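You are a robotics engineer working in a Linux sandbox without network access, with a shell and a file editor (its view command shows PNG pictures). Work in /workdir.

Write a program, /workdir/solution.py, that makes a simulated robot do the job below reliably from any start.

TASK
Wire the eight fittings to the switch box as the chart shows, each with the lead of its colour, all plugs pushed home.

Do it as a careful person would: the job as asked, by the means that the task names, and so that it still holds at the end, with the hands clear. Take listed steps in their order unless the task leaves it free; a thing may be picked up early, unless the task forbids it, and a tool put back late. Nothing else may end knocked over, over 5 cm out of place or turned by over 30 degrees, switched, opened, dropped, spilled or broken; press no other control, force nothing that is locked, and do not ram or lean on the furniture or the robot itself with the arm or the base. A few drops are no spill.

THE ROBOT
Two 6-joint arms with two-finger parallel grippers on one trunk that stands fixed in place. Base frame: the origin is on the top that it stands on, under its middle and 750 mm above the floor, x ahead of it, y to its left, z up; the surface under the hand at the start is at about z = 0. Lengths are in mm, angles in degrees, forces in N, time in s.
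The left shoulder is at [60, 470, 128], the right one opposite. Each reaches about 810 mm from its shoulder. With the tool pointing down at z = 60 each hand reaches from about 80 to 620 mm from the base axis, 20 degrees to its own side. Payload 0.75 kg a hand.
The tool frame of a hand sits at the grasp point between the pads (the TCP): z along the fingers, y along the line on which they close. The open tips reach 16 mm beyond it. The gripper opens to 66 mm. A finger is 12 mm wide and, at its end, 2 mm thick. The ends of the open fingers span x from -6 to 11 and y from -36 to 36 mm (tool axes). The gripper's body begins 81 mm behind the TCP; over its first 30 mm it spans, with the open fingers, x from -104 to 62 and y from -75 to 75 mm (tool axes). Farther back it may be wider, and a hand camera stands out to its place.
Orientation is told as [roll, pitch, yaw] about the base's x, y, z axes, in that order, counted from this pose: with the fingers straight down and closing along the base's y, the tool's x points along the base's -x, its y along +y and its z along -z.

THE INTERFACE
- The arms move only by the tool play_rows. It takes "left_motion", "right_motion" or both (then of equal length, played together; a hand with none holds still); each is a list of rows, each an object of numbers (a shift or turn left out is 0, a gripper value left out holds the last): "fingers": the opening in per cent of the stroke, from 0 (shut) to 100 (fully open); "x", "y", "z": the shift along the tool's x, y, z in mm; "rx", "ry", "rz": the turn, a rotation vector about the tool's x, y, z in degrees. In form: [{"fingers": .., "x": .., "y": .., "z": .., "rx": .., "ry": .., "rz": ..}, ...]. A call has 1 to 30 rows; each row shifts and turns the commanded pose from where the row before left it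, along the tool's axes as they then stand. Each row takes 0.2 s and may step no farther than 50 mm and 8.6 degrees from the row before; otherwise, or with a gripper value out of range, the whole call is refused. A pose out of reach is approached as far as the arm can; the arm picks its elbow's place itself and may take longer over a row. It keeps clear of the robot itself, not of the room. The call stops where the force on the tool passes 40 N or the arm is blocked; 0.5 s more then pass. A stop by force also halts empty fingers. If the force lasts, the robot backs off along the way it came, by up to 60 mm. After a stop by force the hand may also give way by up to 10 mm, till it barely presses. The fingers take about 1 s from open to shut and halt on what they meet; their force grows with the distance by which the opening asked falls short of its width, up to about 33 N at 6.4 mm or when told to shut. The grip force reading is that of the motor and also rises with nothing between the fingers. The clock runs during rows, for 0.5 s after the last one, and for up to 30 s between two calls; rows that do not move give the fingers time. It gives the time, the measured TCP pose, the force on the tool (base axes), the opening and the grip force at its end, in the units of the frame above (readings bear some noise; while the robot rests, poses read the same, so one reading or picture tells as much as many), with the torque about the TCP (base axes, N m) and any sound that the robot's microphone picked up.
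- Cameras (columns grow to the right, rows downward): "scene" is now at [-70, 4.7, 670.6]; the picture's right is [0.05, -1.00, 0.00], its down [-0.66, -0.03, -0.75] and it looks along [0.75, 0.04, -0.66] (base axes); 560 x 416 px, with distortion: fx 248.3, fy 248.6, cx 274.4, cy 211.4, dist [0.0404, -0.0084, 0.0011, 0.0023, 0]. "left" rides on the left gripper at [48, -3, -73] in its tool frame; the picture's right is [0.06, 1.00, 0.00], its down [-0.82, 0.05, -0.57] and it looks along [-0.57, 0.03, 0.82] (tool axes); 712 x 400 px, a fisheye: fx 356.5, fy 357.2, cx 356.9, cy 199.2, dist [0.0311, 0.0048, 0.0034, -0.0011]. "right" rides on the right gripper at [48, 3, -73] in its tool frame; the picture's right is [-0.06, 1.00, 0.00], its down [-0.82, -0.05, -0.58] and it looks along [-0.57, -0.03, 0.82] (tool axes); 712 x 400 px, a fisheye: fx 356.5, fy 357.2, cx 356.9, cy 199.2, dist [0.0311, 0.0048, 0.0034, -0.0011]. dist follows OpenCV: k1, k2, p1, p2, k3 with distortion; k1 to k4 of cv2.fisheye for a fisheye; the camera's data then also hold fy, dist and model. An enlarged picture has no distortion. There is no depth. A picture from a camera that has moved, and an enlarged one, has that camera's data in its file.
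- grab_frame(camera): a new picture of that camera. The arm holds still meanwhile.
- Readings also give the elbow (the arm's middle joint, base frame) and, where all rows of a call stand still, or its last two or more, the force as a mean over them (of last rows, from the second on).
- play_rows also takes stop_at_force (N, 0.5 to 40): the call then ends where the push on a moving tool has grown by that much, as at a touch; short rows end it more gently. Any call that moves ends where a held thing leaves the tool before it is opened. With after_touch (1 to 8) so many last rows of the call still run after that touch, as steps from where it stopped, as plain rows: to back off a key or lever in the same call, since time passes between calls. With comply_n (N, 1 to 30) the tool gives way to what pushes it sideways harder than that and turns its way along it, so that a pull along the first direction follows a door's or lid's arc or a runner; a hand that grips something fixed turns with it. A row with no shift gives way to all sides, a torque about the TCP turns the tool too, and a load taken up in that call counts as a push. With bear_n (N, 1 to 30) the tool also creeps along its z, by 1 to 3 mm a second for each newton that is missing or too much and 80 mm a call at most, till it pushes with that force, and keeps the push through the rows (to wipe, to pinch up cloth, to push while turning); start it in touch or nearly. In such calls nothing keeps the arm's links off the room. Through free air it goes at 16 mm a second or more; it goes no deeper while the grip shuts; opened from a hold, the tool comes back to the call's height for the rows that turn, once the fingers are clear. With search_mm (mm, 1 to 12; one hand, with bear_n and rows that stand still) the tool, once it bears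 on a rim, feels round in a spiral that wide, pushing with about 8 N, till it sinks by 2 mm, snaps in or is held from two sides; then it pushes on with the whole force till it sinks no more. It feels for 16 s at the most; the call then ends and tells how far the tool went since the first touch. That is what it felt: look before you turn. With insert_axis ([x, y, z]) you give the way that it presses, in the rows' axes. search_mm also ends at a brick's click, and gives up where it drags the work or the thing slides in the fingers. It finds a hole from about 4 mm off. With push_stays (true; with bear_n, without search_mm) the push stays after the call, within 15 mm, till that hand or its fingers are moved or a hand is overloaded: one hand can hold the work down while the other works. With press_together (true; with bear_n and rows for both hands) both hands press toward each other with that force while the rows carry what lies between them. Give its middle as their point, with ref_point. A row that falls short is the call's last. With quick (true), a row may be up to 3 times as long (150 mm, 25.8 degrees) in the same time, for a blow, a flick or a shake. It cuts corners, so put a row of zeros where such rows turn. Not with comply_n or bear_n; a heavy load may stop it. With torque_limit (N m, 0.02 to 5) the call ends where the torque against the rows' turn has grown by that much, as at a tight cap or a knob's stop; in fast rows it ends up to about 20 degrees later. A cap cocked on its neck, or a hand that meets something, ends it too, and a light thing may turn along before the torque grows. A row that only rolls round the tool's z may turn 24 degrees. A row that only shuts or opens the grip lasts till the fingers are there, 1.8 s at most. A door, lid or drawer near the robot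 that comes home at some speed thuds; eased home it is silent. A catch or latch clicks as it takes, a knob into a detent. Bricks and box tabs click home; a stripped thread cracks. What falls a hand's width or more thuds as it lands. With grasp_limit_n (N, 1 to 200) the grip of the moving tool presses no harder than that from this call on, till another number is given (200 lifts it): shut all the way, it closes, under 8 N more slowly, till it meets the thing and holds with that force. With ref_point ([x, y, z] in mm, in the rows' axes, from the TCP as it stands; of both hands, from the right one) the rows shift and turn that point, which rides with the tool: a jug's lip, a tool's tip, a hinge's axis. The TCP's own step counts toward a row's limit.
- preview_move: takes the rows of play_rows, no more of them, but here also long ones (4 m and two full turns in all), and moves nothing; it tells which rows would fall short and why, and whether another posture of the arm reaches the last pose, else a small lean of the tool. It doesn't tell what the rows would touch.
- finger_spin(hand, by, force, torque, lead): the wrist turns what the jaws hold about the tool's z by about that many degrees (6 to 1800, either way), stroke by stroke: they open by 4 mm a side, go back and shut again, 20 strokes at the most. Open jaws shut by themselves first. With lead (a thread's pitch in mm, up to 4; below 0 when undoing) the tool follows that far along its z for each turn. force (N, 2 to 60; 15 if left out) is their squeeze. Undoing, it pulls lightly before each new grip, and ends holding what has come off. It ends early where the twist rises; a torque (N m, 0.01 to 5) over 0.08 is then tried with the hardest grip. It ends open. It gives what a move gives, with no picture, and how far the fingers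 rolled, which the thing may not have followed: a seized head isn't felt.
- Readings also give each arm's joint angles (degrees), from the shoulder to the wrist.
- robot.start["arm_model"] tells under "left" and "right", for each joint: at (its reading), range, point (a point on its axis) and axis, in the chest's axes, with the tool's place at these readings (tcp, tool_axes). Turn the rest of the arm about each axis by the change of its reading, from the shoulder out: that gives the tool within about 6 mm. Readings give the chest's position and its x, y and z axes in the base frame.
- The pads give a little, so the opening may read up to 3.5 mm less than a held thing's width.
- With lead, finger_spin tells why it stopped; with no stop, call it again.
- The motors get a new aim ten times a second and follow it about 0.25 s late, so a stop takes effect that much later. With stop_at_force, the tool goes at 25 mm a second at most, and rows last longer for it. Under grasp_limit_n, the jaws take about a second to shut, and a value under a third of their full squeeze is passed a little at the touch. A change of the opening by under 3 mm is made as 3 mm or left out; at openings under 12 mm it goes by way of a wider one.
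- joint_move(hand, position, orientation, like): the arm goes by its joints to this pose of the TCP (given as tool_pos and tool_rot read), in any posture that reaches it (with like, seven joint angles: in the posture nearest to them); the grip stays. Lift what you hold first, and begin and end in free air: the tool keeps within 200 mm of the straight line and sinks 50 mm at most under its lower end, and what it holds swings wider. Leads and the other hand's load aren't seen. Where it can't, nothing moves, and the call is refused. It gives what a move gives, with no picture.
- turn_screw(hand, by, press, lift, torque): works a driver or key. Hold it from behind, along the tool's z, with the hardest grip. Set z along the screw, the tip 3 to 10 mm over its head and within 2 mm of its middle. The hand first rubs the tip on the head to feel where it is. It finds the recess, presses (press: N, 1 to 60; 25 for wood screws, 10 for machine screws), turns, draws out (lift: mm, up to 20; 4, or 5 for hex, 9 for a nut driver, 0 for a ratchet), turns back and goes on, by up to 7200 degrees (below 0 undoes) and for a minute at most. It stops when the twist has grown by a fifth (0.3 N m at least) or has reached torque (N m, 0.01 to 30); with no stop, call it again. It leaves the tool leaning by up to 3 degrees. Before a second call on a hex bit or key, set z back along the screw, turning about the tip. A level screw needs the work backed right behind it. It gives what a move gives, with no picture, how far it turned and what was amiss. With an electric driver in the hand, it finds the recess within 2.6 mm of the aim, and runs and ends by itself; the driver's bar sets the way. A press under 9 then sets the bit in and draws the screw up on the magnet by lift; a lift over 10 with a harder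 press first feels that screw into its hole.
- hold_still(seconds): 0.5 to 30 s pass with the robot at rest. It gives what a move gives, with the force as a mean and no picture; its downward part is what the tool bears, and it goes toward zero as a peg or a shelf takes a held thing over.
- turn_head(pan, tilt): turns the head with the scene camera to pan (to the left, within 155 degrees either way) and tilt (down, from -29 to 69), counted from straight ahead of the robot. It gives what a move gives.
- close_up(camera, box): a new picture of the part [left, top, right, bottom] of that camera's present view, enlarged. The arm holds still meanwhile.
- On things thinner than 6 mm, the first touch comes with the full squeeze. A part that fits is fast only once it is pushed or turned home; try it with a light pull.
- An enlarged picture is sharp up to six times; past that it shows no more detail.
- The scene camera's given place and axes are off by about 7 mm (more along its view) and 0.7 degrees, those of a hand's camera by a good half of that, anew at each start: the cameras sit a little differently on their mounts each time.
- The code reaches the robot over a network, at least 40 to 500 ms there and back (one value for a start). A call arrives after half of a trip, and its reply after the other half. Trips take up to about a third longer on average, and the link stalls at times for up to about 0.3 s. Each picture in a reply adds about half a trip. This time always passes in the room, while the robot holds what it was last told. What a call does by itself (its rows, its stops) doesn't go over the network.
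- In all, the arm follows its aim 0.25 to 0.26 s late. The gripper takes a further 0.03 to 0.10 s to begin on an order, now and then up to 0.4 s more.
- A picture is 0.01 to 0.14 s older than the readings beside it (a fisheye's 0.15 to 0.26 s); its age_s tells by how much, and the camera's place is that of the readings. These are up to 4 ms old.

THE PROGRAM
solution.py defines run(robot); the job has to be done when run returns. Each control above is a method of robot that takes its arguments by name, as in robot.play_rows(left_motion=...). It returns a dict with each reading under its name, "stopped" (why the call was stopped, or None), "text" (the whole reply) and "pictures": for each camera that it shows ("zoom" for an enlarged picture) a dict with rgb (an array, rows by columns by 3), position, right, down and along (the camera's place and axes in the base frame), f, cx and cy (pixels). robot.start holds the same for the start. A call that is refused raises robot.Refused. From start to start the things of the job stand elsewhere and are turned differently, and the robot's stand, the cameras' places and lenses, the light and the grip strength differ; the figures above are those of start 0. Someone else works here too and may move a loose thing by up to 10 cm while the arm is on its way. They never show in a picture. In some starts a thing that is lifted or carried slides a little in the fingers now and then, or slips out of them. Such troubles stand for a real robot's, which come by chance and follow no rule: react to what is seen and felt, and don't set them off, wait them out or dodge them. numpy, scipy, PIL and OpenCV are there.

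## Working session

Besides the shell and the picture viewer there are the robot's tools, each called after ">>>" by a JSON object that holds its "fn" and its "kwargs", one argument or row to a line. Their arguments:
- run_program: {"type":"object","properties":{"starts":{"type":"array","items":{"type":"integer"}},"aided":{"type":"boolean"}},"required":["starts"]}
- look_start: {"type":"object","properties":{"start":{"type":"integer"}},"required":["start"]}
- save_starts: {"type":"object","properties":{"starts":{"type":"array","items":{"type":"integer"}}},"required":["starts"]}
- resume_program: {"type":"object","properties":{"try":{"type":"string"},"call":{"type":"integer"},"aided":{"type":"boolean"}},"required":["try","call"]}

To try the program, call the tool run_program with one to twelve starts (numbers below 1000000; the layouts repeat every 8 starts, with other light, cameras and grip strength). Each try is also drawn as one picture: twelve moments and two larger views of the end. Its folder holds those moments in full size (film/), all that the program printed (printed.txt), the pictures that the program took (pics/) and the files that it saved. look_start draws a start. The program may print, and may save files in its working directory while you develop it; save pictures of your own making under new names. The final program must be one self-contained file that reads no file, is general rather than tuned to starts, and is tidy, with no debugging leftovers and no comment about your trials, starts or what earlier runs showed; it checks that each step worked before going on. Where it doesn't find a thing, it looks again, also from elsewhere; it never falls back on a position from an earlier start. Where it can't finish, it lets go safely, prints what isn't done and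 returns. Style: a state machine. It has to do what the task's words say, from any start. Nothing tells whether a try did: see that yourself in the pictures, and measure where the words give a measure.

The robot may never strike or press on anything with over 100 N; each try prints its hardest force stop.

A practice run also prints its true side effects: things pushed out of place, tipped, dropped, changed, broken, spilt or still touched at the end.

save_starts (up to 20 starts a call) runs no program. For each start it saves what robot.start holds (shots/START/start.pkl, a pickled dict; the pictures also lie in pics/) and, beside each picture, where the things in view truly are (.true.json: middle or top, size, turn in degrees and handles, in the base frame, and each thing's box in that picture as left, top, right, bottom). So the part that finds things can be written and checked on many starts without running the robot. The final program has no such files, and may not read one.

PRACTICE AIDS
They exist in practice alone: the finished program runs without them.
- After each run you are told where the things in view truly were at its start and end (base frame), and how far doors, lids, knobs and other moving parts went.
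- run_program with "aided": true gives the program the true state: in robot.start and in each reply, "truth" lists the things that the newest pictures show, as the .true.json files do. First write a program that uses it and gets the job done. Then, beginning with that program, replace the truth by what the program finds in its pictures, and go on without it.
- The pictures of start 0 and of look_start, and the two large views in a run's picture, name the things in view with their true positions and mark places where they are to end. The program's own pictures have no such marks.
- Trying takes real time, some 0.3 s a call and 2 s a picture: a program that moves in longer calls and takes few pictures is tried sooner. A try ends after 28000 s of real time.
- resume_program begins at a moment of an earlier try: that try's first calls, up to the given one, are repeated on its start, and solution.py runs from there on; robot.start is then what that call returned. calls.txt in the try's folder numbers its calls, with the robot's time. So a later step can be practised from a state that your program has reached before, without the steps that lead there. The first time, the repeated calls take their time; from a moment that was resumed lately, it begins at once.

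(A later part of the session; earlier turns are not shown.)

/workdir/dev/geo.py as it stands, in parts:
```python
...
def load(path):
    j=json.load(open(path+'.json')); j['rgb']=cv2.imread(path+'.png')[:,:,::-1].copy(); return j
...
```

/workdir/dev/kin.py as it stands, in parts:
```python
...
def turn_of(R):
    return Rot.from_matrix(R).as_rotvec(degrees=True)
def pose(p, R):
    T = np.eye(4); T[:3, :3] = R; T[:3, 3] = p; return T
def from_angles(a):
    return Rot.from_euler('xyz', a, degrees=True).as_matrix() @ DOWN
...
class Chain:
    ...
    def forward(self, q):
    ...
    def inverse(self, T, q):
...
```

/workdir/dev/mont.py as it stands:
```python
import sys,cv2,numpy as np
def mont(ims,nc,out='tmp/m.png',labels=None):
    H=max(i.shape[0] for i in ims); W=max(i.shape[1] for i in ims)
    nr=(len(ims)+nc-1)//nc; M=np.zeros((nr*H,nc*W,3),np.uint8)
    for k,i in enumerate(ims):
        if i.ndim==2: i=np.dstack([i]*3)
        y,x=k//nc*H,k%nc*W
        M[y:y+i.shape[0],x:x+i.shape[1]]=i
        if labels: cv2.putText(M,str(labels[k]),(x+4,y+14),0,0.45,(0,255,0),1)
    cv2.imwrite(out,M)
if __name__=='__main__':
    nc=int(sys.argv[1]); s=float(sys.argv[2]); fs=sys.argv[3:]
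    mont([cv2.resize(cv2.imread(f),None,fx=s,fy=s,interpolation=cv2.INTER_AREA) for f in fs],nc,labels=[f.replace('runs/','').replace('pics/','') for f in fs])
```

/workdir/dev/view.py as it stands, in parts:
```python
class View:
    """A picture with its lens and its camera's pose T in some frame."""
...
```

View /workdir/tmp/m.png

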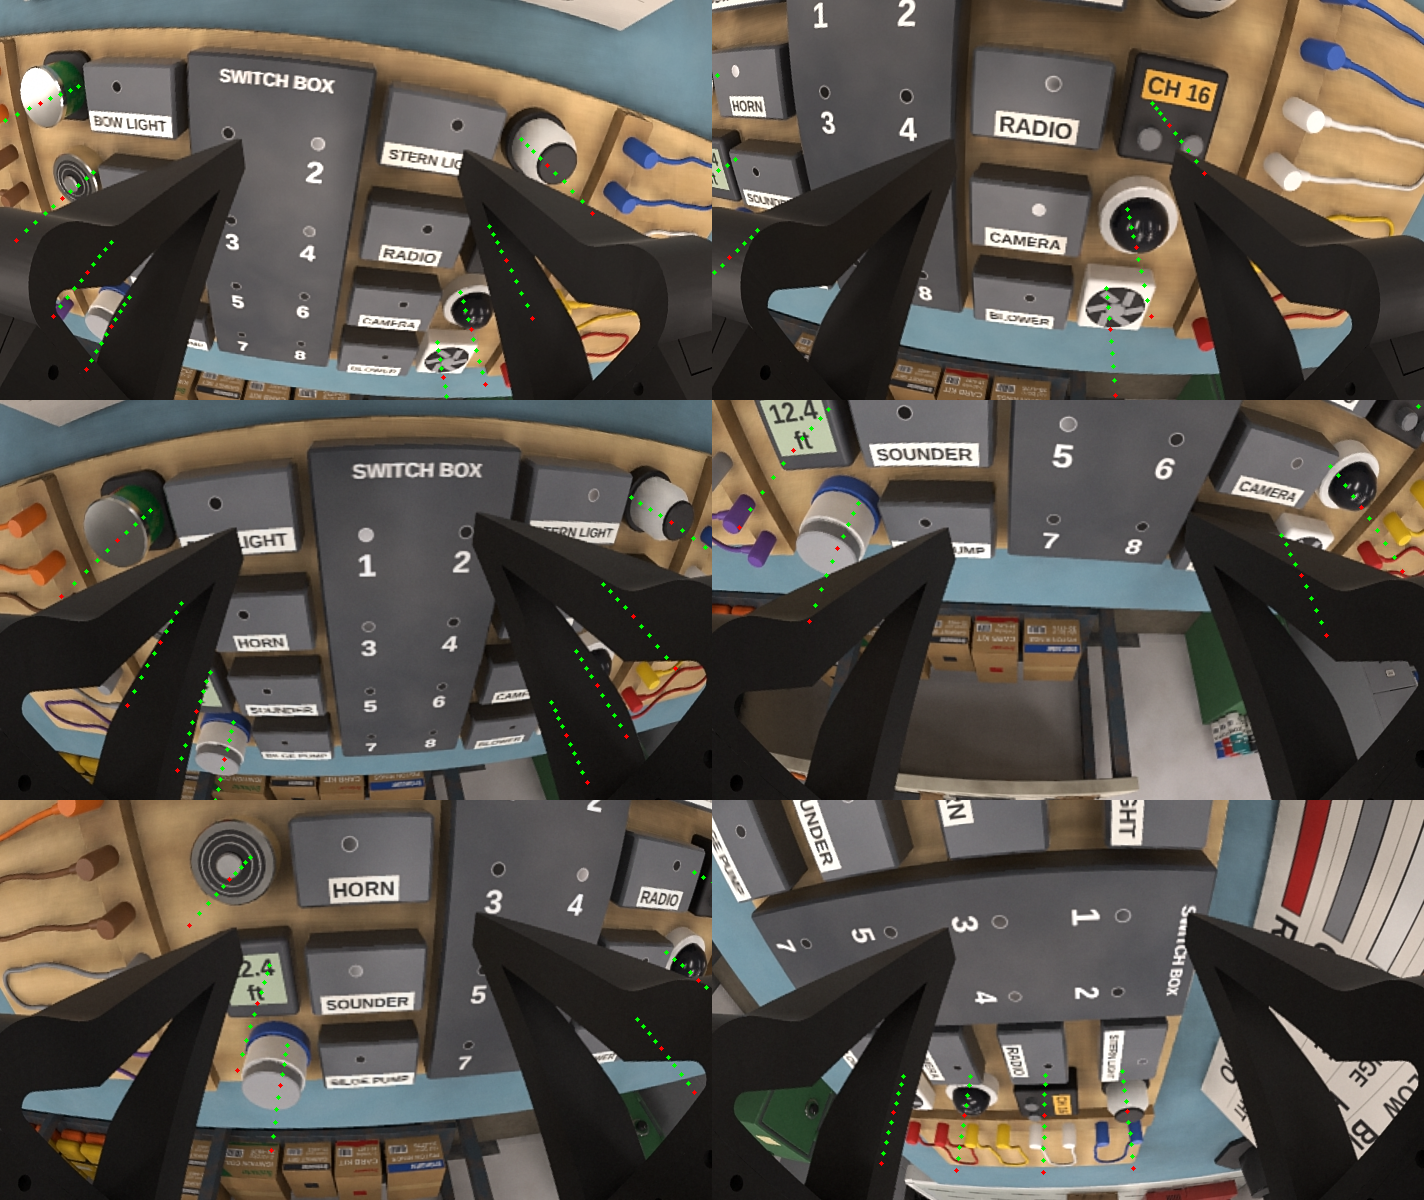

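```bash
cd /workdir; cat > dev/an_err.py <<'EOF'
import sys; sys.path.insert(0,'dev')
from ba3 import *
data,M=pickle.load(open('tmp/ba4.pkl','rb'))
st=pickle.load(open('shots/4/start.pkl','rb'))
for side in('left','right'):
    ch=Chain(st,side)
    C=np.linalg.inv(pose(st[side+'_tool_pos'],from_angles(st[side+'_tool_rot'])))@View(st['pictures'][side]).read
    rows=[];E=[]
    for a,b,T in data:
        if side not in a: continue
        Tr=View(load(a)).read@np.linalg.inv(C); Tt=pose([460,25,0],np.eye(3))@T@np.linalg.inv(C)
        q=ch.inverse(Tr,ch.at); _,J,_=ch.forward(q); R=Tr[:3,:3]
        e=np.r_[Tt[:3,3]-Tr[:3,3],turn_of(Tt[:3,:3]@R.T)]
        print(side,Tr[:3,3],e,'dq',np.linalg.solve(J,e))
        A=np.eye(6); A[:3,3:]=np.radians(np.cross(np.eye(3),Tr[:3,3]-[460,25,0])).T
        B=np.zeros((6,6)); B[:3,:3]=R; B[3:,3:]=R
        rows.append((A,B,J)); E.append(e)
    w=np.array([1,1,1,2,2,2])
    for name,sel in(('A',[0]),('AB',[0,1]),('J',[2]),('JB',[1,2]),('ABJ',[0,1,2])):
        H=np.array([np.hstack([r[i] for i in sel]) for r in rows]); res=[]
        for k in range(len(E)):
            Hk=np.vstack([h*w[:,None] for i,h in enumerate(H) if i!=k]); ek=np.concatenate([e*w for i,e in enumerate(E) if i!=k])
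            x=np.linalg.solve(Hk.T@Hk+0.05*np.eye(Hk.shape[1]),Hk.T@ek); res.append(E[k]-H[k]@x)
        print(name,np.std(res,0),x)
for i in range(6):
  st=pickle.load(open('shots/%d/start.pkl'%i,'rb'))
  for side in('left','right'):
    C=np.linalg.inv(pose(st[side+'_tool_pos'],from_angles(st[side+'_tool_rot'])))@View(st['pictures'][side]).read
    print(i,side,C[:3,3],C[:3,0],C[:3,2])
EOF
python3 dev/an_err.py
```

```text
left [342.62  60.9  135.56] [-7.08  7.58  7.54 -0.74  4.73  4.79] dq [-1.54 -0.84 -0.06  4.3   2.98  2.86]
left [395.94  49.79 124.72] [-6.37  7.36  7.62 -1.06  4.7   4.29] dq [-1.57 -0.69 -0.19  4.35  2.99  2.82]
left [469.69  57.7  131.17] [-6.49  7.64  4.23 -1.9   4.75  3.95] dq [-1.57 -0.56 -0.28  4.48  2.99  2.67]
left [503.4  133.55 129.82] [-6.97  6.55  5.71 -2.23  4.03  3.78] dq [-1.62 -0.98  0.71  4.26  2.14  2.7 ]
left [429.64 127.63 119.98] [-7.01  6.2   6.83 -1.78  4.48  4.73] dq [-1.72 -0.66 -0.18  4.41  2.91  2.54]
left [359.18 131.76 132.11] [-7.55  6.36  7.11 -1.3   4.68  5.15] dq [-1.74 -0.74 -0.27  4.44  3.13  2.53]
left [359.19 226.19 131.98] [-8.28  4.26  6.18 -1.97  4.39  5.51] dq [-1.93 -0.62 -0.41  4.48  3.19  2.29]
left [496.67 230.91 133.73] [-7.26  4.34  5.66 -2.74  3.94  4.67] dq [-1.75 -0.36 -0.48  4.29  2.97  2.54]
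left [384.96 192.05 125.11] [-2.21 10.24  5.7  -1.75  3.75  5.48] dq [-2.62 -0.71 -0.07  3.92  2.49  1.87]
left [516.15 186.88 135.97] [-0.74 11.12  5.76 -2.37  3.48  4.23] dq [-2.39 -0.1  -0.94  3.83  2.74  1.99]
left [519.9  101.51 130.95] [-0.94 13.99  5.7  -1.66  4.04  2.77] dq [-2.28 -1.4   1.77  3.78  1.71  1.71]
left [400.84  80.48 121.4 ] [-0.27 12.19  6.53 -1.32  4.53  4.65] dq [-2.41 -0.92  0.44  3.96  2.44  1.99]
left [399.39 287.98 130.41] [-1.86  8.75  4.62 -2.67  3.31  5.56] dq [-3.04 -0.27 -0.54  4.07  2.47  1.36]
A [5.39 3.86 3.93 0.62 0.51 0.77] [-7.05  6.77  6.86 -1.26  3.35  3.  ]
AB [0.7  1.7  3.26 1.15 0.43 0.8 ] [-6.47  3.12  2.38 -1.26  2.5   0.35  5.58  0.55 -5.15  0.64  1.13 -4.19]
J [3.76 3.28 1.05 0.14 0.31 0.09] [-1.91 -0.56 -0.27  4.18  2.89  2.42]
JB [1.06 1.17 1.   0.21 0.11 0.1 ] [ 5.25  0.69 -5.69 -0.04  0.47 -1.21 -1.91  0.07 -0.26  4.06  1.81  1.21]
ABJ [0.33 0.42 0.48 0.17 0.1  0.15] [ 0.07  0.23  0.53 -0.24  0.49 -0.53  5.82  0.04 -2.03 -0.23  0.37 -1.62 -1.63 -0.27 -0.34  3.76  2.09  1.62]
right [340.55 -11.23 127.35] [ 0.33  4.02 -1.53  1.78 -0.51  1.02] dq [ 0.01 -0.83  1.77  0.49 -2.73 -0.98]
right [398.29 -10.93 129.49] [ 0.38  3.27 -0.73  1.62 -0.5   1.19] dq [-0.05 -1.26  2.51  0.58 -3.02 -0.77]
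right [482.46  -9.61 130.83] [ 0.25  3.06  0.46  1.38 -0.64  1.35] dq [-0.07 -3.11  6.17  0.66 -4.73 -0.22]
right [491.83 -80.64 117.69] [ 1.27  3.11 -0.42  1.43 -0.62  1.08] dq [-0.11 -1.    2.02  0.71 -2.58 -0.83]
right [430.56 -78.77 132.7 ] [ 1.08  3.08 -1.14  1.7  -0.69  0.93] dq [-0.11 -0.96  1.93  0.68 -2.7  -0.99]
right [357.88 -79.27 131.23] [ 0.9   3.82 -1.18  1.86 -0.61  0.88] dq [-0.08 -0.6   1.21  0.65 -2.46 -1.04]
right [ 358.45 -179.73  133.2 ] [ 1.06  3.91 -0.97  1.59 -0.98  0.75] dq [ 0.06 -0.47  0.87  0.48 -2.2  -0.82]
right [ 499.8  -183.    134.01] [ 1.7   2.42 -1.12  1.4  -1.13  0.88] dq [-0.1  -0.86  1.73  0.57 -2.58 -1.01]
right [ 383.19 -137.91  123.66] [-1.75  7.08 -1.13  1.74 -0.15  1.01] dq [ 0.29 -0.13  0.42  1.11 -1.65 -0.92]
right [ 515.59 -139.77  138.89] [-1.54  5.78  0.05  1.48 -0.76  0.87] dq [ 0.27 -0.91  1.82  0.9  -2.24 -0.88]Traceback (most recent call last):
  File "/workdir/dev/an_err.py", line 12, in <module>
    q=ch.inverse(Tr,ch.at); _,J,_=ch.forward(q); R=Tr[:3,:3]
                                  ~~~~~~~~~~^^^
  File "/workdir/dev/kin.py", line 27, in forward
    for p, a, R in zip(self.points, self.axes, turn(self.axes * (q - self.at)[:, None])):
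                                                                 ~~^~~~~~~~~
TypeError: unsupported operand type(s) for -: 'NoneType' and 'float'
```

```bash
cd /workdir; ls; ls dev runs; cat dev/kin.py; cat dev/view.py; cat dev/font.py
```

```text
dev
pics
runs
shots
solution.py
start0
tmp
dev:
an_err.py
an_fric.py
ba0.py
ba1.py
ba2.py
ba3.py
ba4.py
ba5.py
exp_fric.py
font.py
geo.py
kin.py
mont.py
view.py

runs:
002_start1
003_start0
004_start0
005_start0
006_start1
006_start2
006_start3
006_start4
006_start5
006_start6
006_start7
006_start8
009_start4
010_start4
011_start13
011_start4
012_start13
012_start4
013_start4
import numpy as np
from scipy.spatial.transform import Rotation as Rot
DOWN = np.diag([-1.0, 1.0, -1.0])
def turn(v):
    return Rot.from_rotvec(v, degrees=True).as_matrix()
def turn_of(R):
    return Rot.from_matrix(R).as_rotvec(degrees=True)
def pose(p, R):
    T = np.eye(4); T[:3, :3] = R; T[:3, 3] = p; return T
def from_angles(a):
    return Rot.from_euler('xyz', a, degrees=True).as_matrix() @ DOWN
def to_angles(R):
    return Rot.from_matrix(R @ DOWN).as_euler('xyz', degrees=True)
class Chain:
    def __init__(self, start, side):
        m = start['arm_model'][side]
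        used = [0, 1, 3, 4, 5, 6]
        chest = np.array(start['chest position'])
        self.at = np.array(m['at'])[used]
        self.range = np.array(m['range'])[used]
        self.points = np.array(m['point'])[used] + chest
        self.axes = np.array(m['axis'])[used]
        self.axes /= np.linalg.norm(self.axes, axis=1)[:, None]
        self.tool = pose(np.array(m['tcp']) + chest, Rot.from_matrix(np.array(m['tool_axes']).T).as_matrix())
    def forward(self, q):
        T = np.eye(4); pts = []; axes = []
        for p, a, R in zip(self.points, self.axes, turn(self.axes * (q - self.at)[:, None])):
            pts.append(T[:3, :3] @ p + T[:3, 3]); axes.append(T[:3, :3] @ a)
            T = T @ pose(p - R @ p, R)
        T = T @ self.tool
        pts = np.array(pts); axes = np.array(axes)
        J = np.vstack([np.radians(np.cross(axes, T[:3, 3] - pts)).T, axes.T])
        return T, J, pts
    def inverse(self, T, q):
        q = np.array(q, float)
        for _ in range(60):
            F, J, _p = self.forward(q)
            e = np.r_[T[:3, 3] - F[:3, 3], turn_of(T[:3, :3] @ F[:3, :3].T)]
            if np.abs(e).max() < 1e-3: return q
            dq = np.linalg.solve(J.T @ J + 1e-4 * np.eye(6), J.T @ e)
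            q = np.clip(q + dq * min(1, 20 / np.abs(dq).max()), *self.range.T)
        return None
class View:
    """A picture with its lens and its camera's pose T in some frame."""

    def __init__(self, picture):
        self.rgb = np.asarray(picture["rgb"], np.float32)
        self.grey = self.rgb.mean(2)
        self.model = picture.get("model")
        self.f = np.array([picture["f"], picture.get("fy", picture["f"])], float)
        self.c = np.array([picture["cx"], picture["cy"]], float)
        self.dist = np.array(picture.get("dist", []), float)
        axes = np.array([picture["right"], picture["down"], picture["along"]], float).T
        self.read = pose(picture["position"], Rot.from_matrix(axes).as_matrix())
        self.T = self.read

    def project(self, points, T=None):
        T = self.T if T is None else T
        X = (np.asarray(points, float) - T[:3, 3]) @ T[:3, :3]
        if self.model == "fisheye":
            r = np.hypot(X[..., 0], X[..., 1]) + 1e-9
            t = np.minimum(np.arctan2(r, X[..., 2]), 1.5)
            xy = X[..., :2] * (t * np.polyval([*self.dist[::-1], 1], t * t) / r)[..., None]
        else:
            xy = X[..., :2] / np.maximum(X[..., 2:], 1e-3)
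            if self.model == "radial":
                k1, k2, p1, p2, k3 = self.dist
                x, y = np.moveaxis(np.clip(xy, -1.8, 1.8), -1, 0)
                r2 = x * x + y * y
                g = np.polyval([k3, k2, k1, 1], r2)
                xy = np.stack([x * g + 2 * p1 * x * y + p2 * (r2 + 2 * x * x),
                               y * g + 2 * p2 * x * y + p1 * (r2 + 2 * y * y)], -1)
        return xy * self.f + self.c

    def rays(self, pixels):
        K = np.array([[self.f[0], 0, self.c[0]], [0, self.f[1], self.c[1]], [0, 0, 1]])
        undo = cv2.fisheye.undistortPoints if self.model == "fisheye" else cv2.undistortPoints
        flat = undo(np.asarray(pixels, float).reshape(-1, 1, 2), K, self.dist if self.model else None)
        return unit(np.c_[flat[:, 0], np.ones(len(flat))] @ self.T[:3, :3].T)

    def at_height(self, pixels, z):
        rays = self.rays(pixels)
        return self.T[:3, 3] + rays * ((z - self.T[2, 3]) / rays[:, 2])[:, None]

    def inside(self, pixels, margin=0):
        size = np.array(self.grey.shape[::-1])
        return np.all((pixels >= margin) & (pixels <= size - 1 - margin), -1)

    def sample(self, image, points):
        """The image's values where a 2-D array of points is seen."""
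        pixels = self.project(points).astype(np.float32)
        return cv2.remap(image, pixels[..., 0], pixels[..., 1], cv2.INTER_LINEAR, borderMode=cv2.BORDER_REPLICATE)


def unit(v):
    return v / np.maximum(np.linalg.norm(v, axis=-1, keepdims=True), 1e-9)


def grid(centre, shape, scale, down=(1, 0, 0), right=(0, 1, 0)):
    """Points of a flat patch of the given shape, at scale pixels to the mm."""
    rows, columns = ((np.arange(n) - (n - 1) / 2) / scale for n in shape)
    return np.asarray(centre, float) + rows[:, None, None] * np.asarray(down) + columns[None, :, None] * np.asarray(right)


def peaks(scores, count, apart):
    """The best places of a score map, from its middle and to a fraction of a pixel, each with its score."""
    scores, found = scores.copy(), []
    for _ in range(count):
        i, j = np.unravel_index(np.argmax(scores), scores.shape)
        if 0 < i < scores.shape[0] - 1 and 0 < j < scores.shape[1] - 1:
            lines = scores[i - 1:i + 2, j], scores[i, j - 1:j + 2]
            fine = [(c - a) / (2 * max(2 * b - a - c, 1e-6)) for a, b, c in lines]
            found.append((np.array([i, j]) + fine - (np.array(scores.shape) - 1) / 2, float(scores[i, j])))
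        scores[max(i - apart, 0):i + apart + 1, max(j - apart, 0):j + apart + 1] = -1
    return found


def nudged(T, step):
    """The pose shifted by step[:3] and turned about its own origin by step[3:]."""
    return pose(T[:3, 3] + step[:3], turn(step[3:]) @ T[:3, :3])
# Bold sans lettering as strokes: advance, then lines of x,y in hundredths of the font's size
# (capitals are 69 high). A line that begins with ~ is drawn as a smooth curve.
GLYPHS = {
    " ": (28, ""),
    "A": (72, "8,-4 35,70|37,70 64,-4|20,23 52,23"),
    "B": (72, "14,-9 14,78|~14,63 44,63 57,60 57,41 44,36 14,36|~14,36 46,36 61,31 61,9 46,5 14,5"),
    "C": (72, "~62,50 56,64 22,66 11,48 11,21 22,3 55,4 63,20"),
    "D": (72, "14,-9 14,78|~14,63 36,63 61,58 61,11 38,6 14,6"),
    "E": (67, "14,-9 14,78|14,63 56,63|14,35 53,35|14,6 58,6"),
    "G": (78, "~63,51 57,64 22,66 11,48 11,21 22,3 52,3 64,13|64,13 64,31 44,31"),
    "H": (72, "14,-9 14,78|58,-9 58,78|14,35 58,35"),
    "I": (28, "14,-9 14,78"),
    "L": (61, "14,-9 14,78|14,6 53,6"),
    "M": (83, "13,-9 13,78|70,-9 70,78|19,70 42,2 65,70"),
    "N": (72, "13,-9 13,78|59,-9 59,78|15,70 57,-1"),
    "O": (78, "~39,64 22,64 11,48 11,21 22,5 39,5|~39,64 56,64 66,48 66,21 56,5 39,5"),
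    "P": (67, "14,-9 14,78|~14,63 42,63 56,59 56,35 42,30 14,30"),
    "R": (72, "14,-9 14,78|~14,63 45,63 59,59 59,37 45,32 14,32|42,31 64,-4"),
    "S": (67, "~54,53 50,64 18,65 10,49 20,39 47,32 58,22 51,4 15,4 10,16"),
    "T": (61, "30,-9 30,63|6,63 55,63"),
    "U": (72, "~13,78 13,24 16,4 55,4 59,24 59,78"),
    "W": (94, "7,73 26,-2|27,-2 47,70 67,-2|68,-2 87,73"),
    "X": (67, "10,73 60,-4|57,73 6,-4"),
    "Y": (67, "7,73 33,30 60,73|33,30 33,-9"),
    "1": (56, "30,78 30,5|11,5 48,5|28,64 12,53"),
    "2": (56, "~10,53 14,65 40,65 45,47 34,35 16,21 10,5|10,5 47,5"),
    "3": (56, "~10,54 15,65 40,65 45,48 36,36 25,35|~25,35 38,35 47,26 43,4 15,4 9,16"),
    "4": (56, "39,-9 39,78|36,68 6,20|6,19 49,19"),
    "5": (56, "44,64 15,64 13,35|~13,35 26,42 44,40 47,16 38,4 15,4 10,14"),
    "6": (56, "~44,57 38,66 17,64 10,44 10,20 17,4 39,4 46,18 42,38 22,41 12,28"),
    "7": (56, "9,63 45,63|~45,61 32,42 23,18 23,-9"),
    "8": (56, "~28,36 13,41 11,58 20,65 36,65 45,58 43,41 28,36|~28,36 11,31 8,12 18,4 38,4 48,12 45,31 28,36"),
}


def lettering(text, width, height, scale):
    """Coverage (0 to 1) of a text that fills width x height mm, at scale pixels to the mm."""
    canvas = np.zeros((69 * 2, 200 * len(text)), np.uint8)
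    left = 0
    for letter in text:
        advance, strokes = GLYPHS[letter]
        for stroke in filter(None, strokes.split("|")):
            line = np.array([p.split(",") for p in stroke.lstrip("~").split()], float)
            for _ in range(3 * stroke.startswith("~")):
                cut = np.stack([0.75 * line[:-1] + 0.25 * line[1:], 0.25 * line[:-1] + 0.75 * line[1:]], 1)
                line = np.vstack([line[0], cut.reshape(-1, 2), line[-1]])
            points = np.round((line * [1, -1] + [left, 69]) * 2).astype(np.int32)
            cv2.polylines(canvas, [points], False, 255, 25)
        left += advance
    inked = np.flatnonzero(canvas.any(0))
    canvas = canvas[:, inked[0]:inked[-1] + 1].astype(np.float32) / 255
    width = width or height * canvas.shape[1] / canvas.shape[0]
    return cv2.resize(canvas, (round(width * scale), round(height * scale)), interpolation=cv2.INTER_AREA)
```

```bash
cd /workdir; cat dev/ba3.py; cat dev/ba4.py; cat dev/geo.py; cat dev/mont.py; cat dev/an_err.py
```

```text
import sys; sys.path.insert(0,'dev')
from geo import load
from kin import *
import cv2,pickle,glob,os
from scipy.optimize import least_squares
from mont import mont
exec(open('dev/font.py').read()); exec(open('dev/view.py').read())
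np.set_printoptions(precision=2,suppress=True,linewidth=200)
S=4
def plate(text,tw,th,w,h):
    t=lettering(text,tw,th,S); im=np.full((round((h+3)*S),round((w+3)*S)),0.3,np.float32); m=round(1.5*S); im[m:-m,m:-m]=1
    i,j=(np.array(im.shape)-t.shape)//2; im[i:i+t.shape[0],j:j+t.shape[1]]=1-0.85*t; return im
marks={}
for k in range(8):
    marks['d%d'%(k+1)]=[np.array([-90+60*(k//2)+18.5,25.5*(1 if k%2 else -1),36]),np.pad(lettering(str(k+1),None,12.3,S),3*S)]
    r=np.hypot(*(grid([0,0,0],(44,44),S)[...,:2].transpose(2,0,1)))
    marks['s%d'%(k+1)]=[np.array([-90+60*(k//2),25.5*(1 if k%2 else -1),36]),np.exp(-((r-3.4)/0.3)**2).astype(np.float32)]
marks['sb']=[np.array([-123,0,36.]),np.pad(lettering('SWITCH BOX',61,6.5,S),2*S)]
for i,(n,tw,th,w,h) in enumerate([('BOW LIGHT',57,7,64,13),('HORN',29,7,35,13),('SOUNDER',48,7,53,13),('BILGE PUMP',58,6.5,64,12),('STERN LIGHT',58,6.2,64,12),('RADIO',36,7.5,42,13),('CAMERA',42,7,48,13),('BLOWER',43,7,49,13)]):
    s=1 if i>3 else -1
    marks[n]=[np.array([-90+70*(i%4),93*s,35.]),plate(n,tw,th,w,h)]
    marks['f'+n]=[np.array([-113+70*(i%4),99*s,35.]),marks['s1'][1]]
def match(v,c,t,rad,count=1,blur=0,sc=S):
    px=v.project([c,c+[1,0,0],c+[0,1,0]])
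    if not v.inside(px[0],4): return []
    J=(px[1:]-px[0]).T; foot=np.linalg.norm(np.linalg.inv(J),axis=1)
    if foot.max()>2.2: return []
    sg=np.hypot(0.8*foot,blur)*sc
    if sc!=S: t=cv2.resize(t,None,fx=sc/S,fy=sc/S,interpolation=cv2.INTER_AREA)
    t=cv2.GaussianBlur(t,(0,0),sigmaX=sg[1],sigmaY=sg[0])
    n=int(rad*sc); p=v.sample(v.grey,grid(c,np.array(t.shape)+2*n,sc))
    if blur: p=cv2.GaussianBlur(p,(0,0),blur*sc)
    return [(c+[*(o/sc),0],s) for o,s in peaks(cv2.matchTemplate(p,t,cv2.TM_CCOEFF_NORMED),count,int(6*sc))]
def fit(v,X,px,prior,w=(8,3)):
    r=least_squares(lambda s:np.r_[(v.project(X,nudged(prior,s))-px).ravel(),s[:3]/w[0],s[3:]/w[1]],np.zeros(6),loss='soft_l1')
    v.T=nudged(prior,r.x); return np.linalg.norm(v.project(X)-px,axis=1)
def lock(v):
    prior=v.T; cand=[]
    for n,(c,t) in marks.items():
        if n[0] in 'sf' and n!='sb': continue
        cand+=[(n,c,p,s) for p,s in match(v,c,t,36,3,1.0,1) if s>0.55]
    A=np.array([c[1][0]+1j*c[1][1] for c in cand]); B=np.array([c[2][0]+1j*c[2][1] for c in cand]); sc=np.array([c[3] for c in cand]); best=(0,None)
    for i in range(len(A)):
        for j in range(i):
            if abs(A[i]-A[j])<45: continue
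            m=(B[i]-B[j])/(A[i]-A[j])
            if abs(m-1)>0.2: continue
            inl=np.abs(B[i]+m*(A-A[i])-B)<6
            if (sc[inl]-.4).sum()>best[0]: best=((sc[inl]-.4).sum(),inl)
    if best[1] is None: return None
    use=[c for c,k in zip(cand,best[1]) if k]
    fit(v,np.array([c[1] for c in use]),v.project([c[2] for c in use]),prior)
    for rad in (10,4,3):
        m=[(n,c,*x) for n,(c,t) in marks.items() if n[0] not in 'sf' or n=='sb' for x in match(v,c,t,rad) if x[1]>0.7]
        if len(m)<3: return None
        px=v.project([a[2] for a in m]); e=fit(v,np.array([a[1] for a in m]),px,prior)
    return {a[0]:p for a,p,k in zip(m,px,e) if k<4},[a[3] for a in m],e
if __name__=='__main__':
    fs=sorted(f[:-4] for f in glob.glob('runs/013_start4/pics/*.png') if '000_' not in f)[:56]
    out=[]
    for a,b in zip(fs[::2],fs[1::2]):
        v=View(load(a)); v.T=pose([-460,-25,0],np.eye(3))@v.read
        r=lock(v)
        if r is None: print(a,'fail'); continue
        D=v.T@np.linalg.inv(pose([-460,-25,0],np.eye(3))@v.read)
        print(a[-9:],len(r[0]),np.mean(r[1]).round(2),np.sqrt(np.mean(r[2]**2)).round(2),v.T[:3,3]-v.read[:3,3]+[460,25,0],turn_of(D[:3,:3]))
        out.append((a,b,v.T,r[0]))
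    pickle.dump(out,open('tmp/ba3.pkl','wb'))
import sys; sys.path.insert(0,'dev')
from ba3 import *
from scipy.sparse import lil_matrix
data=pickle.load(open('tmp/ba3.pkl','rb'))
plugs={'p%d%s'%(k,'RL'[s>0]):np.array([-122.5+35*k,235.*s,48]) for k in range(8) for s in(-1,1)}
def plugtop(z,c,rad=4):
    if not z.inside(z.project(c),45): return []
    sc=6; p=z.sample(z.rgb,grid(c,(int((18+2*rad)*sc),)*2,sc)); p=cv2.GaussianBlur(p,(0,0),1)
    gx=cv2.Sobel(p,-1,1,0); gy=cv2.Sobel(p,-1,0,1); g=np.minimum(np.sqrt((gx**2+gy**2).sum(2)),40)
    best=[]
    for R in np.arange(5.4,7.1,0.2):
        r=np.hypot(*(grid([0,0,0],(18*sc,)*2,sc)[...,:2].transpose(2,0,1))); t=np.exp(-((r-R)/0.25)**2).astype(np.float32)
        best+=[(s,R,c+[*(o/sc),0]) for o,s in peaks(cv2.matchTemplate(g,t,cv2.TM_CCOEFF_NORMED),1,3)]
    return [max(best,key=lambda a:a[0])] if best else []
Vs=[];Zs=[]
for a,b,T,_ in data:
    v=View(load(a)); z=View(load(b)); v.T=z.T=T; Vs.append(v); Zs.append(z)
for it in range(3):
    obs=[];Rs=[]
    for i,(v,z) in enumerate(zip(Vs,Zs)):
        z.T=v.T
        for n,(c,t) in marks.items():
            ring=n[0] in 'sf' and n!='sb'
            if not ring:
                obs+=[(i,0,n,v.project(p)) for p,s in match(v,c,t,4) if s>0.85]
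            if z.inside(z.project(c+np.array([[9,9,0],[-9,-9,0],[9,-9,0],[-9,9,0]])*[1,1 if ring or n[0]=='d' else 3.5,1])).all():
                obs+=[(i,1,n,z.project(p)) for p,s in match(z,c,t,3) if s>(0.45 if ring else 0.85)]
        for n,c in plugs.items():
            if np.linalg.norm(c-z.T[:3,3])<220:
                for s,R,p in plugtop(z,c):
                    if s>0.45: obs.append((i,1,n,z.project(p))); Rs.append(R)
    names=list(marks); idx={n:k for k,n in enumerate(names)}; nV=len(Vs)
    T0=[v.T for v in Vs]; X0=np.array([marks[n][0] for n in names])
    groups={}
    for i,k,n,p in obs: groups.setdefault((i,k),[]).append((n,p))
    def res(x):
        X=X0+x[6*nV:].reshape(-1,3); out=[]
        for (i,k),g in groups.items():
            v=(Vs,Zs)[k][i]; P=np.array([plugs[n] if n in plugs else X[idx[n]] for n,_ in g])
            out.append(((v.project(P,nudged(T0[i],x[6*i:6*i+6]))-[p for _,p in g])*(3,1.5)[k]).ravel())
        return np.concatenate(out+[x*0.02])
    r=least_squares(res,np.zeros(6*nV+X0.size),loss='soft_l1',max_nfev=12)
    for i,v in enumerate(Vs): v.T=nudged(T0[i],r.x[6*i:6*i+6])
    for n,d in zip(names,r.x[6*nV:].reshape(-1,3)): marks[n][0]=marks[n][0]+d
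    print(it,len(obs),np.sqrt(np.mean(r.fun**2)),np.median(np.abs(r.fun)),len(Rs),np.median(Rs))
for n in names: print(n,marks[n][0],sum(o[2]==n for o in obs))
for i,k,n,p in obs:
    if n in plugs: Zs[i].T=Vs[i].T; print(n,(Zs[i].at_height(p,48)[0]-plugs[n])[:2],end='; ')
pickle.dump(([(d[0],d[1],v.T) for d,v in zip(data,Vs)],{n:marks[n][0] for n in names}),open('tmp/ba4.pkl','wb'))
import numpy as np, cv2, json
from scipy.spatial.transform import Rotation as Rot
R0=np.diag([-1.,1.,-1.])
def rpy2R(r): return Rot.from_euler('xyz',r,degrees=True).as_matrix()@R0
def R2rpy(R): return Rot.from_matrix(R@R0).as_euler('xyz',degrees=True)
def load(path):
    j=json.load(open(path+'.json')); j['rgb']=cv2.imread(path+'.png')[:,:,::-1].copy(); return j
def camR(p):
    R=np.array([p['right'],p['down'],p['along']],float).T
    u,s,v=np.linalg.svd(R); return u@v
def K(p): return np.array([[p['f'],0,p['cx']],[0,p.get('fy',p['f']),p['cy']],[0,0,1.]])
def rays_c(p,uv):
    uv=np.asarray(uv,float).reshape(-1,1,2)
    m=p.get('model')
    if m=='fisheye': n=cv2.fisheye.undistortPoints(uv,K(p),np.array(p['dist'],float))
    elif m=='radial': n=cv2.undistortPoints(uv,K(p),np.array(p['dist'],float))
    else: n=cv2.undistortPoints(uv,K(p),None)
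    n=n.reshape(-1,2); return np.c_[n,np.ones(len(n))]
def proj_c(p,X):
    X=np.asarray(X,float); sh=X.shape[:-1]; X=X.reshape(-1,3); m=p.get('model')
    if m=='fisheye':
        r=np.hypot(X[:,0],X[:,1])+1e-12; t=np.arctan2(r,X[:,2]); k=p['dist']; t2=t*t
        d=t*(1+t2*(k[0]+t2*(k[1]+t2*(k[2]+t2*k[3]))))/r; x=X[:,0]*d; y=X[:,1]*d
    else:
        x=X[:,0]/X[:,2]; y=X[:,1]/X[:,2]
        if m=='radial':
            k1,k2,p1,p2,k3=p['dist']; r2=x*x+y*y; g=1+r2*(k1+r2*(k2+r2*k3))
            x,y=x*g+2*p1*x*y+p2*(r2+2*x*x), y*g+p1*(r2+2*y*y)+2*p2*x*y
    return np.stack([p['f']*x+p['cx'],p.get('fy',p['f'])*y+p['cy']],-1).reshape(sh+(2,))
def proj(p,X): return proj_c(p,(np.asarray(X,float)-p['position'])@camR(p))
def on_z(p,uv,z):
    d=rays_c(p,uv)@camR(p).T; o=np.array(p['position']); return o+d*((z-o[2])/d[:,2])[:,None]
def ortho(p,z,x0,x1,y0,y1,s):
    X,Y=np.meshgrid(np.arange(x0,x1,1/s),np.arange(y0,y1,1/s),indexing='ij')
    uv=proj(p,np.stack([X,Y,X*0+z],-1)).astype(np.float32)
    return cv2.remap(p['rgb'],uv[...,0],uv[...,1],cv2.INTER_CUBIC)
import sys,cv2,numpy as np
def mont(ims,nc,out='tmp/m.png',labels=None):
    H=max(i.shape[0] for i in ims); W=max(i.shape[1] for i in ims)
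    nr=(len(ims)+nc-1)//nc; M=np.zeros((nr*H,nc*W,3),np.uint8)
    for k,i in enumerate(ims):
        if i.ndim==2: i=np.dstack([i]*3)
        y,x=k//nc*H,k%nc*W
        M[y:y+i.shape[0],x:x+i.shape[1]]=i
        if labels: cv2.putText(M,str(labels[k]),(x+4,y+14),0,0.45,(0,255,0),1)
    cv2.imwrite(out,M)
if __name__=='__main__':
    nc=int(sys.argv[1]); s=float(sys.argv[2]); fs=sys.argv[3:]
    mont([cv2.resize(cv2.imread(f),None,fx=s,fy=s,interpolation=cv2.INTER_AREA) for f in fs],nc,labels=[f.replace('runs/','').replace('pics/','') for f in fs])
import sys; sys.path.insert(0,'dev')
from ba3 import *
data,M=pickle.load(open('tmp/ba4.pkl','rb'))
st=pickle.load(open('shots/4/start.pkl','rb'))
for side in('left','right'):
    ch=Chain(st,side)
    C=np.linalg.inv(pose(st[side+'_tool_pos'],from_angles(st[side+'_tool_rot'])))@View(st['pictures'][side]).read
    rows=[];E=[]
    for a,b,T in data:
        if side not in a: continue
        Tr=View(load(a)).read@np.linalg.inv(C); Tt=pose([460,25,0],np.eye(3))@T@np.linalg.inv(C)
        q=ch.inverse(Tr,ch.at); _,J,_=ch.forward(q); R=Tr[:3,:3]
        e=np.r_[Tt[:3,3]-Tr[:3,3],turn_of(Tt[:3,:3]@R.T)]
        print(side,Tr[:3,3],e,'dq',np.linalg.solve(J,e))
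        A=np.eye(6); A[:3,3:]=np.radians(np.cross(np.eye(3),Tr[:3,3]-[460,25,0])).T
        B=np.zeros((6,6)); B[:3,:3]=R; B[3:,3:]=R
        rows.append((A,B,J)); E.append(e)
    w=np.array([1,1,1,2,2,2])
    for name,sel in(('A',[0]),('AB',[0,1]),('J',[2]),('JB',[1,2]),('ABJ',[0,1,2])):
        H=np.array([np.hstack([r[i] for i in sel]) for r in rows]); res=[]
        for k in range(len(E)):
            Hk=np.vstack([h*w[:,None] for i,h in enumerate(H) if i!=k]); ek=np.concatenate([e*w for i,e in enumerate(E) if i!=k])
            x=np.linalg.solve(Hk.T@Hk+0.05*np.eye(Hk.shape[1]),Hk.T@ek); res.append(E[k]-H[k]@x)
        print(name,np.std(res,0),x)
for i in range(6):
  st=pickle.load(open('shots/%d/start.pkl'%i,'rb'))
  for side in('left','right'):
    C=np.linalg.inv(pose(st[side+'_tool_pos'],from_angles(st[side+'_tool_rot'])))@View(st['pictures'][side]).read
    print(i,side,C[:3,3],C[:3,0],C[:3,2])
```

View /workdir/start0/pics/000_scene.png

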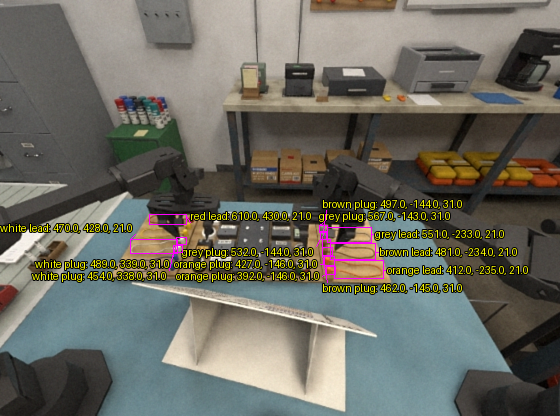

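```bash
cd /workdir; cat solution.py; ls runs/013_start4/pics | head -130 | grep png | tr '\n' ' '; python3 dev/mont.py 2 1 runs/013_start4/pics/00[1357]_*.png
```

```text
import numpy as np, pickle
from scipy.spatial.transform import Rotation as Rot
R0=np.diag([-1.,1.,-1.])
def rpy2R(r): return Rot.from_euler('xyz',r,degrees=True).as_matrix()@R0
def R2rpy(R): return Rot.from_matrix(R@R0).as_euler('xyz',degrees=True)
def rows_to(p,R,p1,R1):
    rv=Rot.from_matrix(R.T@R1).as_rotvec(degrees=True)
    n=int(max(1,np.ceil(np.linalg.norm(p1-p)/40),np.ceil(np.linalg.norm(rv)/8)))
    out=[]; dR=Rot.from_rotvec(rv/n,degrees=True).as_matrix()
    for i in range(n):
        d=R.T@((p1-p)/n); out.append(dict(zip(['x','y','z','rx','ry','rz'],map(float,[*d,*(rv/n)])))); R=R@dR
    return out
def run(robot):
    last=[robot.start]
    def go(h,p1,R1):
        r=last[0]; p=np.array(r[h+'_tool_pos']); R=rpy2R(r[h+'_tool_rot'])
        r=robot.play_rows(**{h+'_motion':rows_to(p,R,np.array(p1,float),R1)}); last[0]=r
        0 and print(h,'aim',np.round(p1,1),R2rpy(R1).round(1),'got',r[h+'_tool_pos'],r[h+'_tool_rot'],r['stopped'],r[h+'_joint angles'],r[h+'_wrist_force'],r['time'],list(r['pictures']))
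        return r
    go('right',[380,-350,260],rpy2R([0,0,0]))
    def shot(h,p,o):
        go(h,p,rpy2R(o)); last[0]=robot.hold_still(seconds=1.5)
        robot.grab_frame(camera=h)
        robot.close_up(camera=h,box=[206,0,506,300])
    for p,o in [([340,60,130],[0,0,0]),([400,50,130],[0,0,0]),([470,60,130],[0,-10,0]),([500,130,130],[0,0,0]),([430,130,130],[0,0,0]),([360,130,130],[0,0,0]),([360,230,130],[0,0,0]),([500,230,130],[0,0,0]),([380,190,130],[0,0,-90]),([520,190,130],[0,0,-90]),([520,80,130],[0,-10,-90]),([400,80,130],[0,-10,-90]),([400,290,130],[0,0,-90]),([520,290,130],[0,0,-90])]:
        shot('left',p,o)
    go('left',[380,350,260],rpy2R([0,0,0]))
    for p,o in [([340,-10,130],[0,0,0]),([400,-10,130],[0,-10,0]),([480,-10,130],[0,-20,10]),([490,-80,130],[0,-10,0]),([430,-80,130],[0,0,0]),([360,-80,130],[0,0,0]),([360,-180,130],[0,0,0]),([500,-180,130],[0,0,0]),([380,-140,130],[0,0,90]),([520,-140,130],[0,-10,90]),([520,-40,130],[0,-20,90]),([400,-40,130],[0,-10,90]),([400,-240,130],[0,0,90]),([520,-240,130],[0,0,90])]:
        shot('right',p,o)
    go('right',[420,-80,130],rpy2R([0,0,0]))
    for i in range(5): robot.grab_frame(camera='right')
000_left.png 000_right.png 000_scene.png 005_left.png 006_zoom.png 009_left.png 010_zoom.png 014_left.png 015_zoom.png 019_left.png 020_zoom.png 023_left.png 024_zoom.png 028_left.png 029_zoom.png 033_left.png 034_zoom.png 037_left.png 038_zoom.png 043_left.png 044_zoom.png 047_left.png 048_zoom.png 052_left.png 053_zoom.png 057_left.png 058_zoom.png 062_left.png 063_zoom.png 066_left.png 067_zoom.png 073_right.png 074_zoom.png 078_right.png 079_zoom.png 082_right.png 083_zoom.png 087_right.png 088_zoom.png 092_right.png 093_zoom.png 096_right.png 097_zoom.png 101_right.png 102_zoom.png 106_right.png 107_zoom.png 111_right.png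 112_zoom.png 115_right.png 116_zoom.png 120_right.png 121_zoom.png 125_right.png 126_zoom.png 129_right.png 130_zoom.png 134_right.png 135_zoom.png 137_right.png 138_right.png 139_right.png 141_right.png 142_right.png 
```

View /workdir/tmp/m.png

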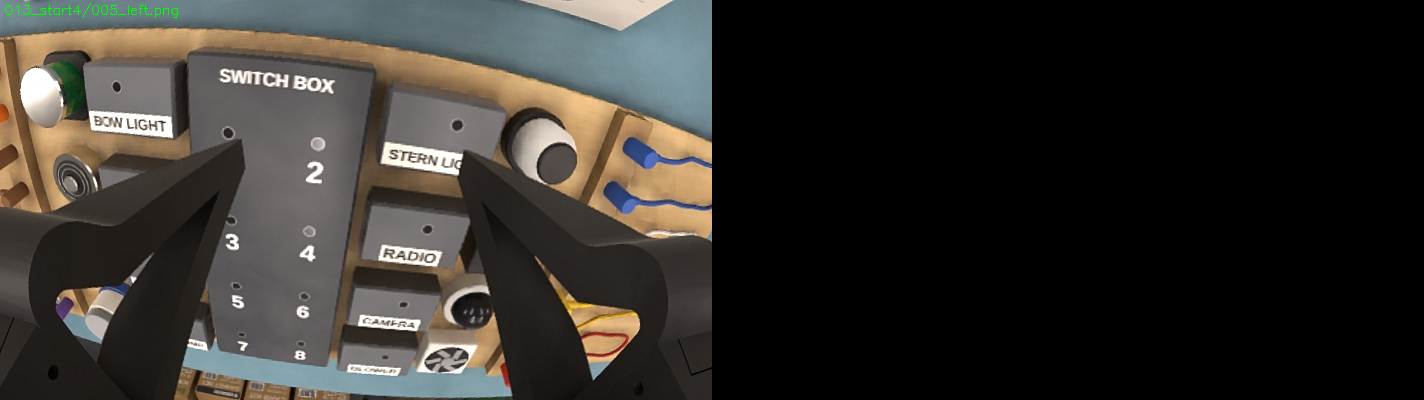

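```bash
cd /workdir; P=runs/013_start4/pics; python3 dev/mont.py 2 1 $P/043_left.png $P/047_left.png $P/052_left.png $P/062_left.png $P/111_right.png $P/129_right.png
```

```text
(no output)
```

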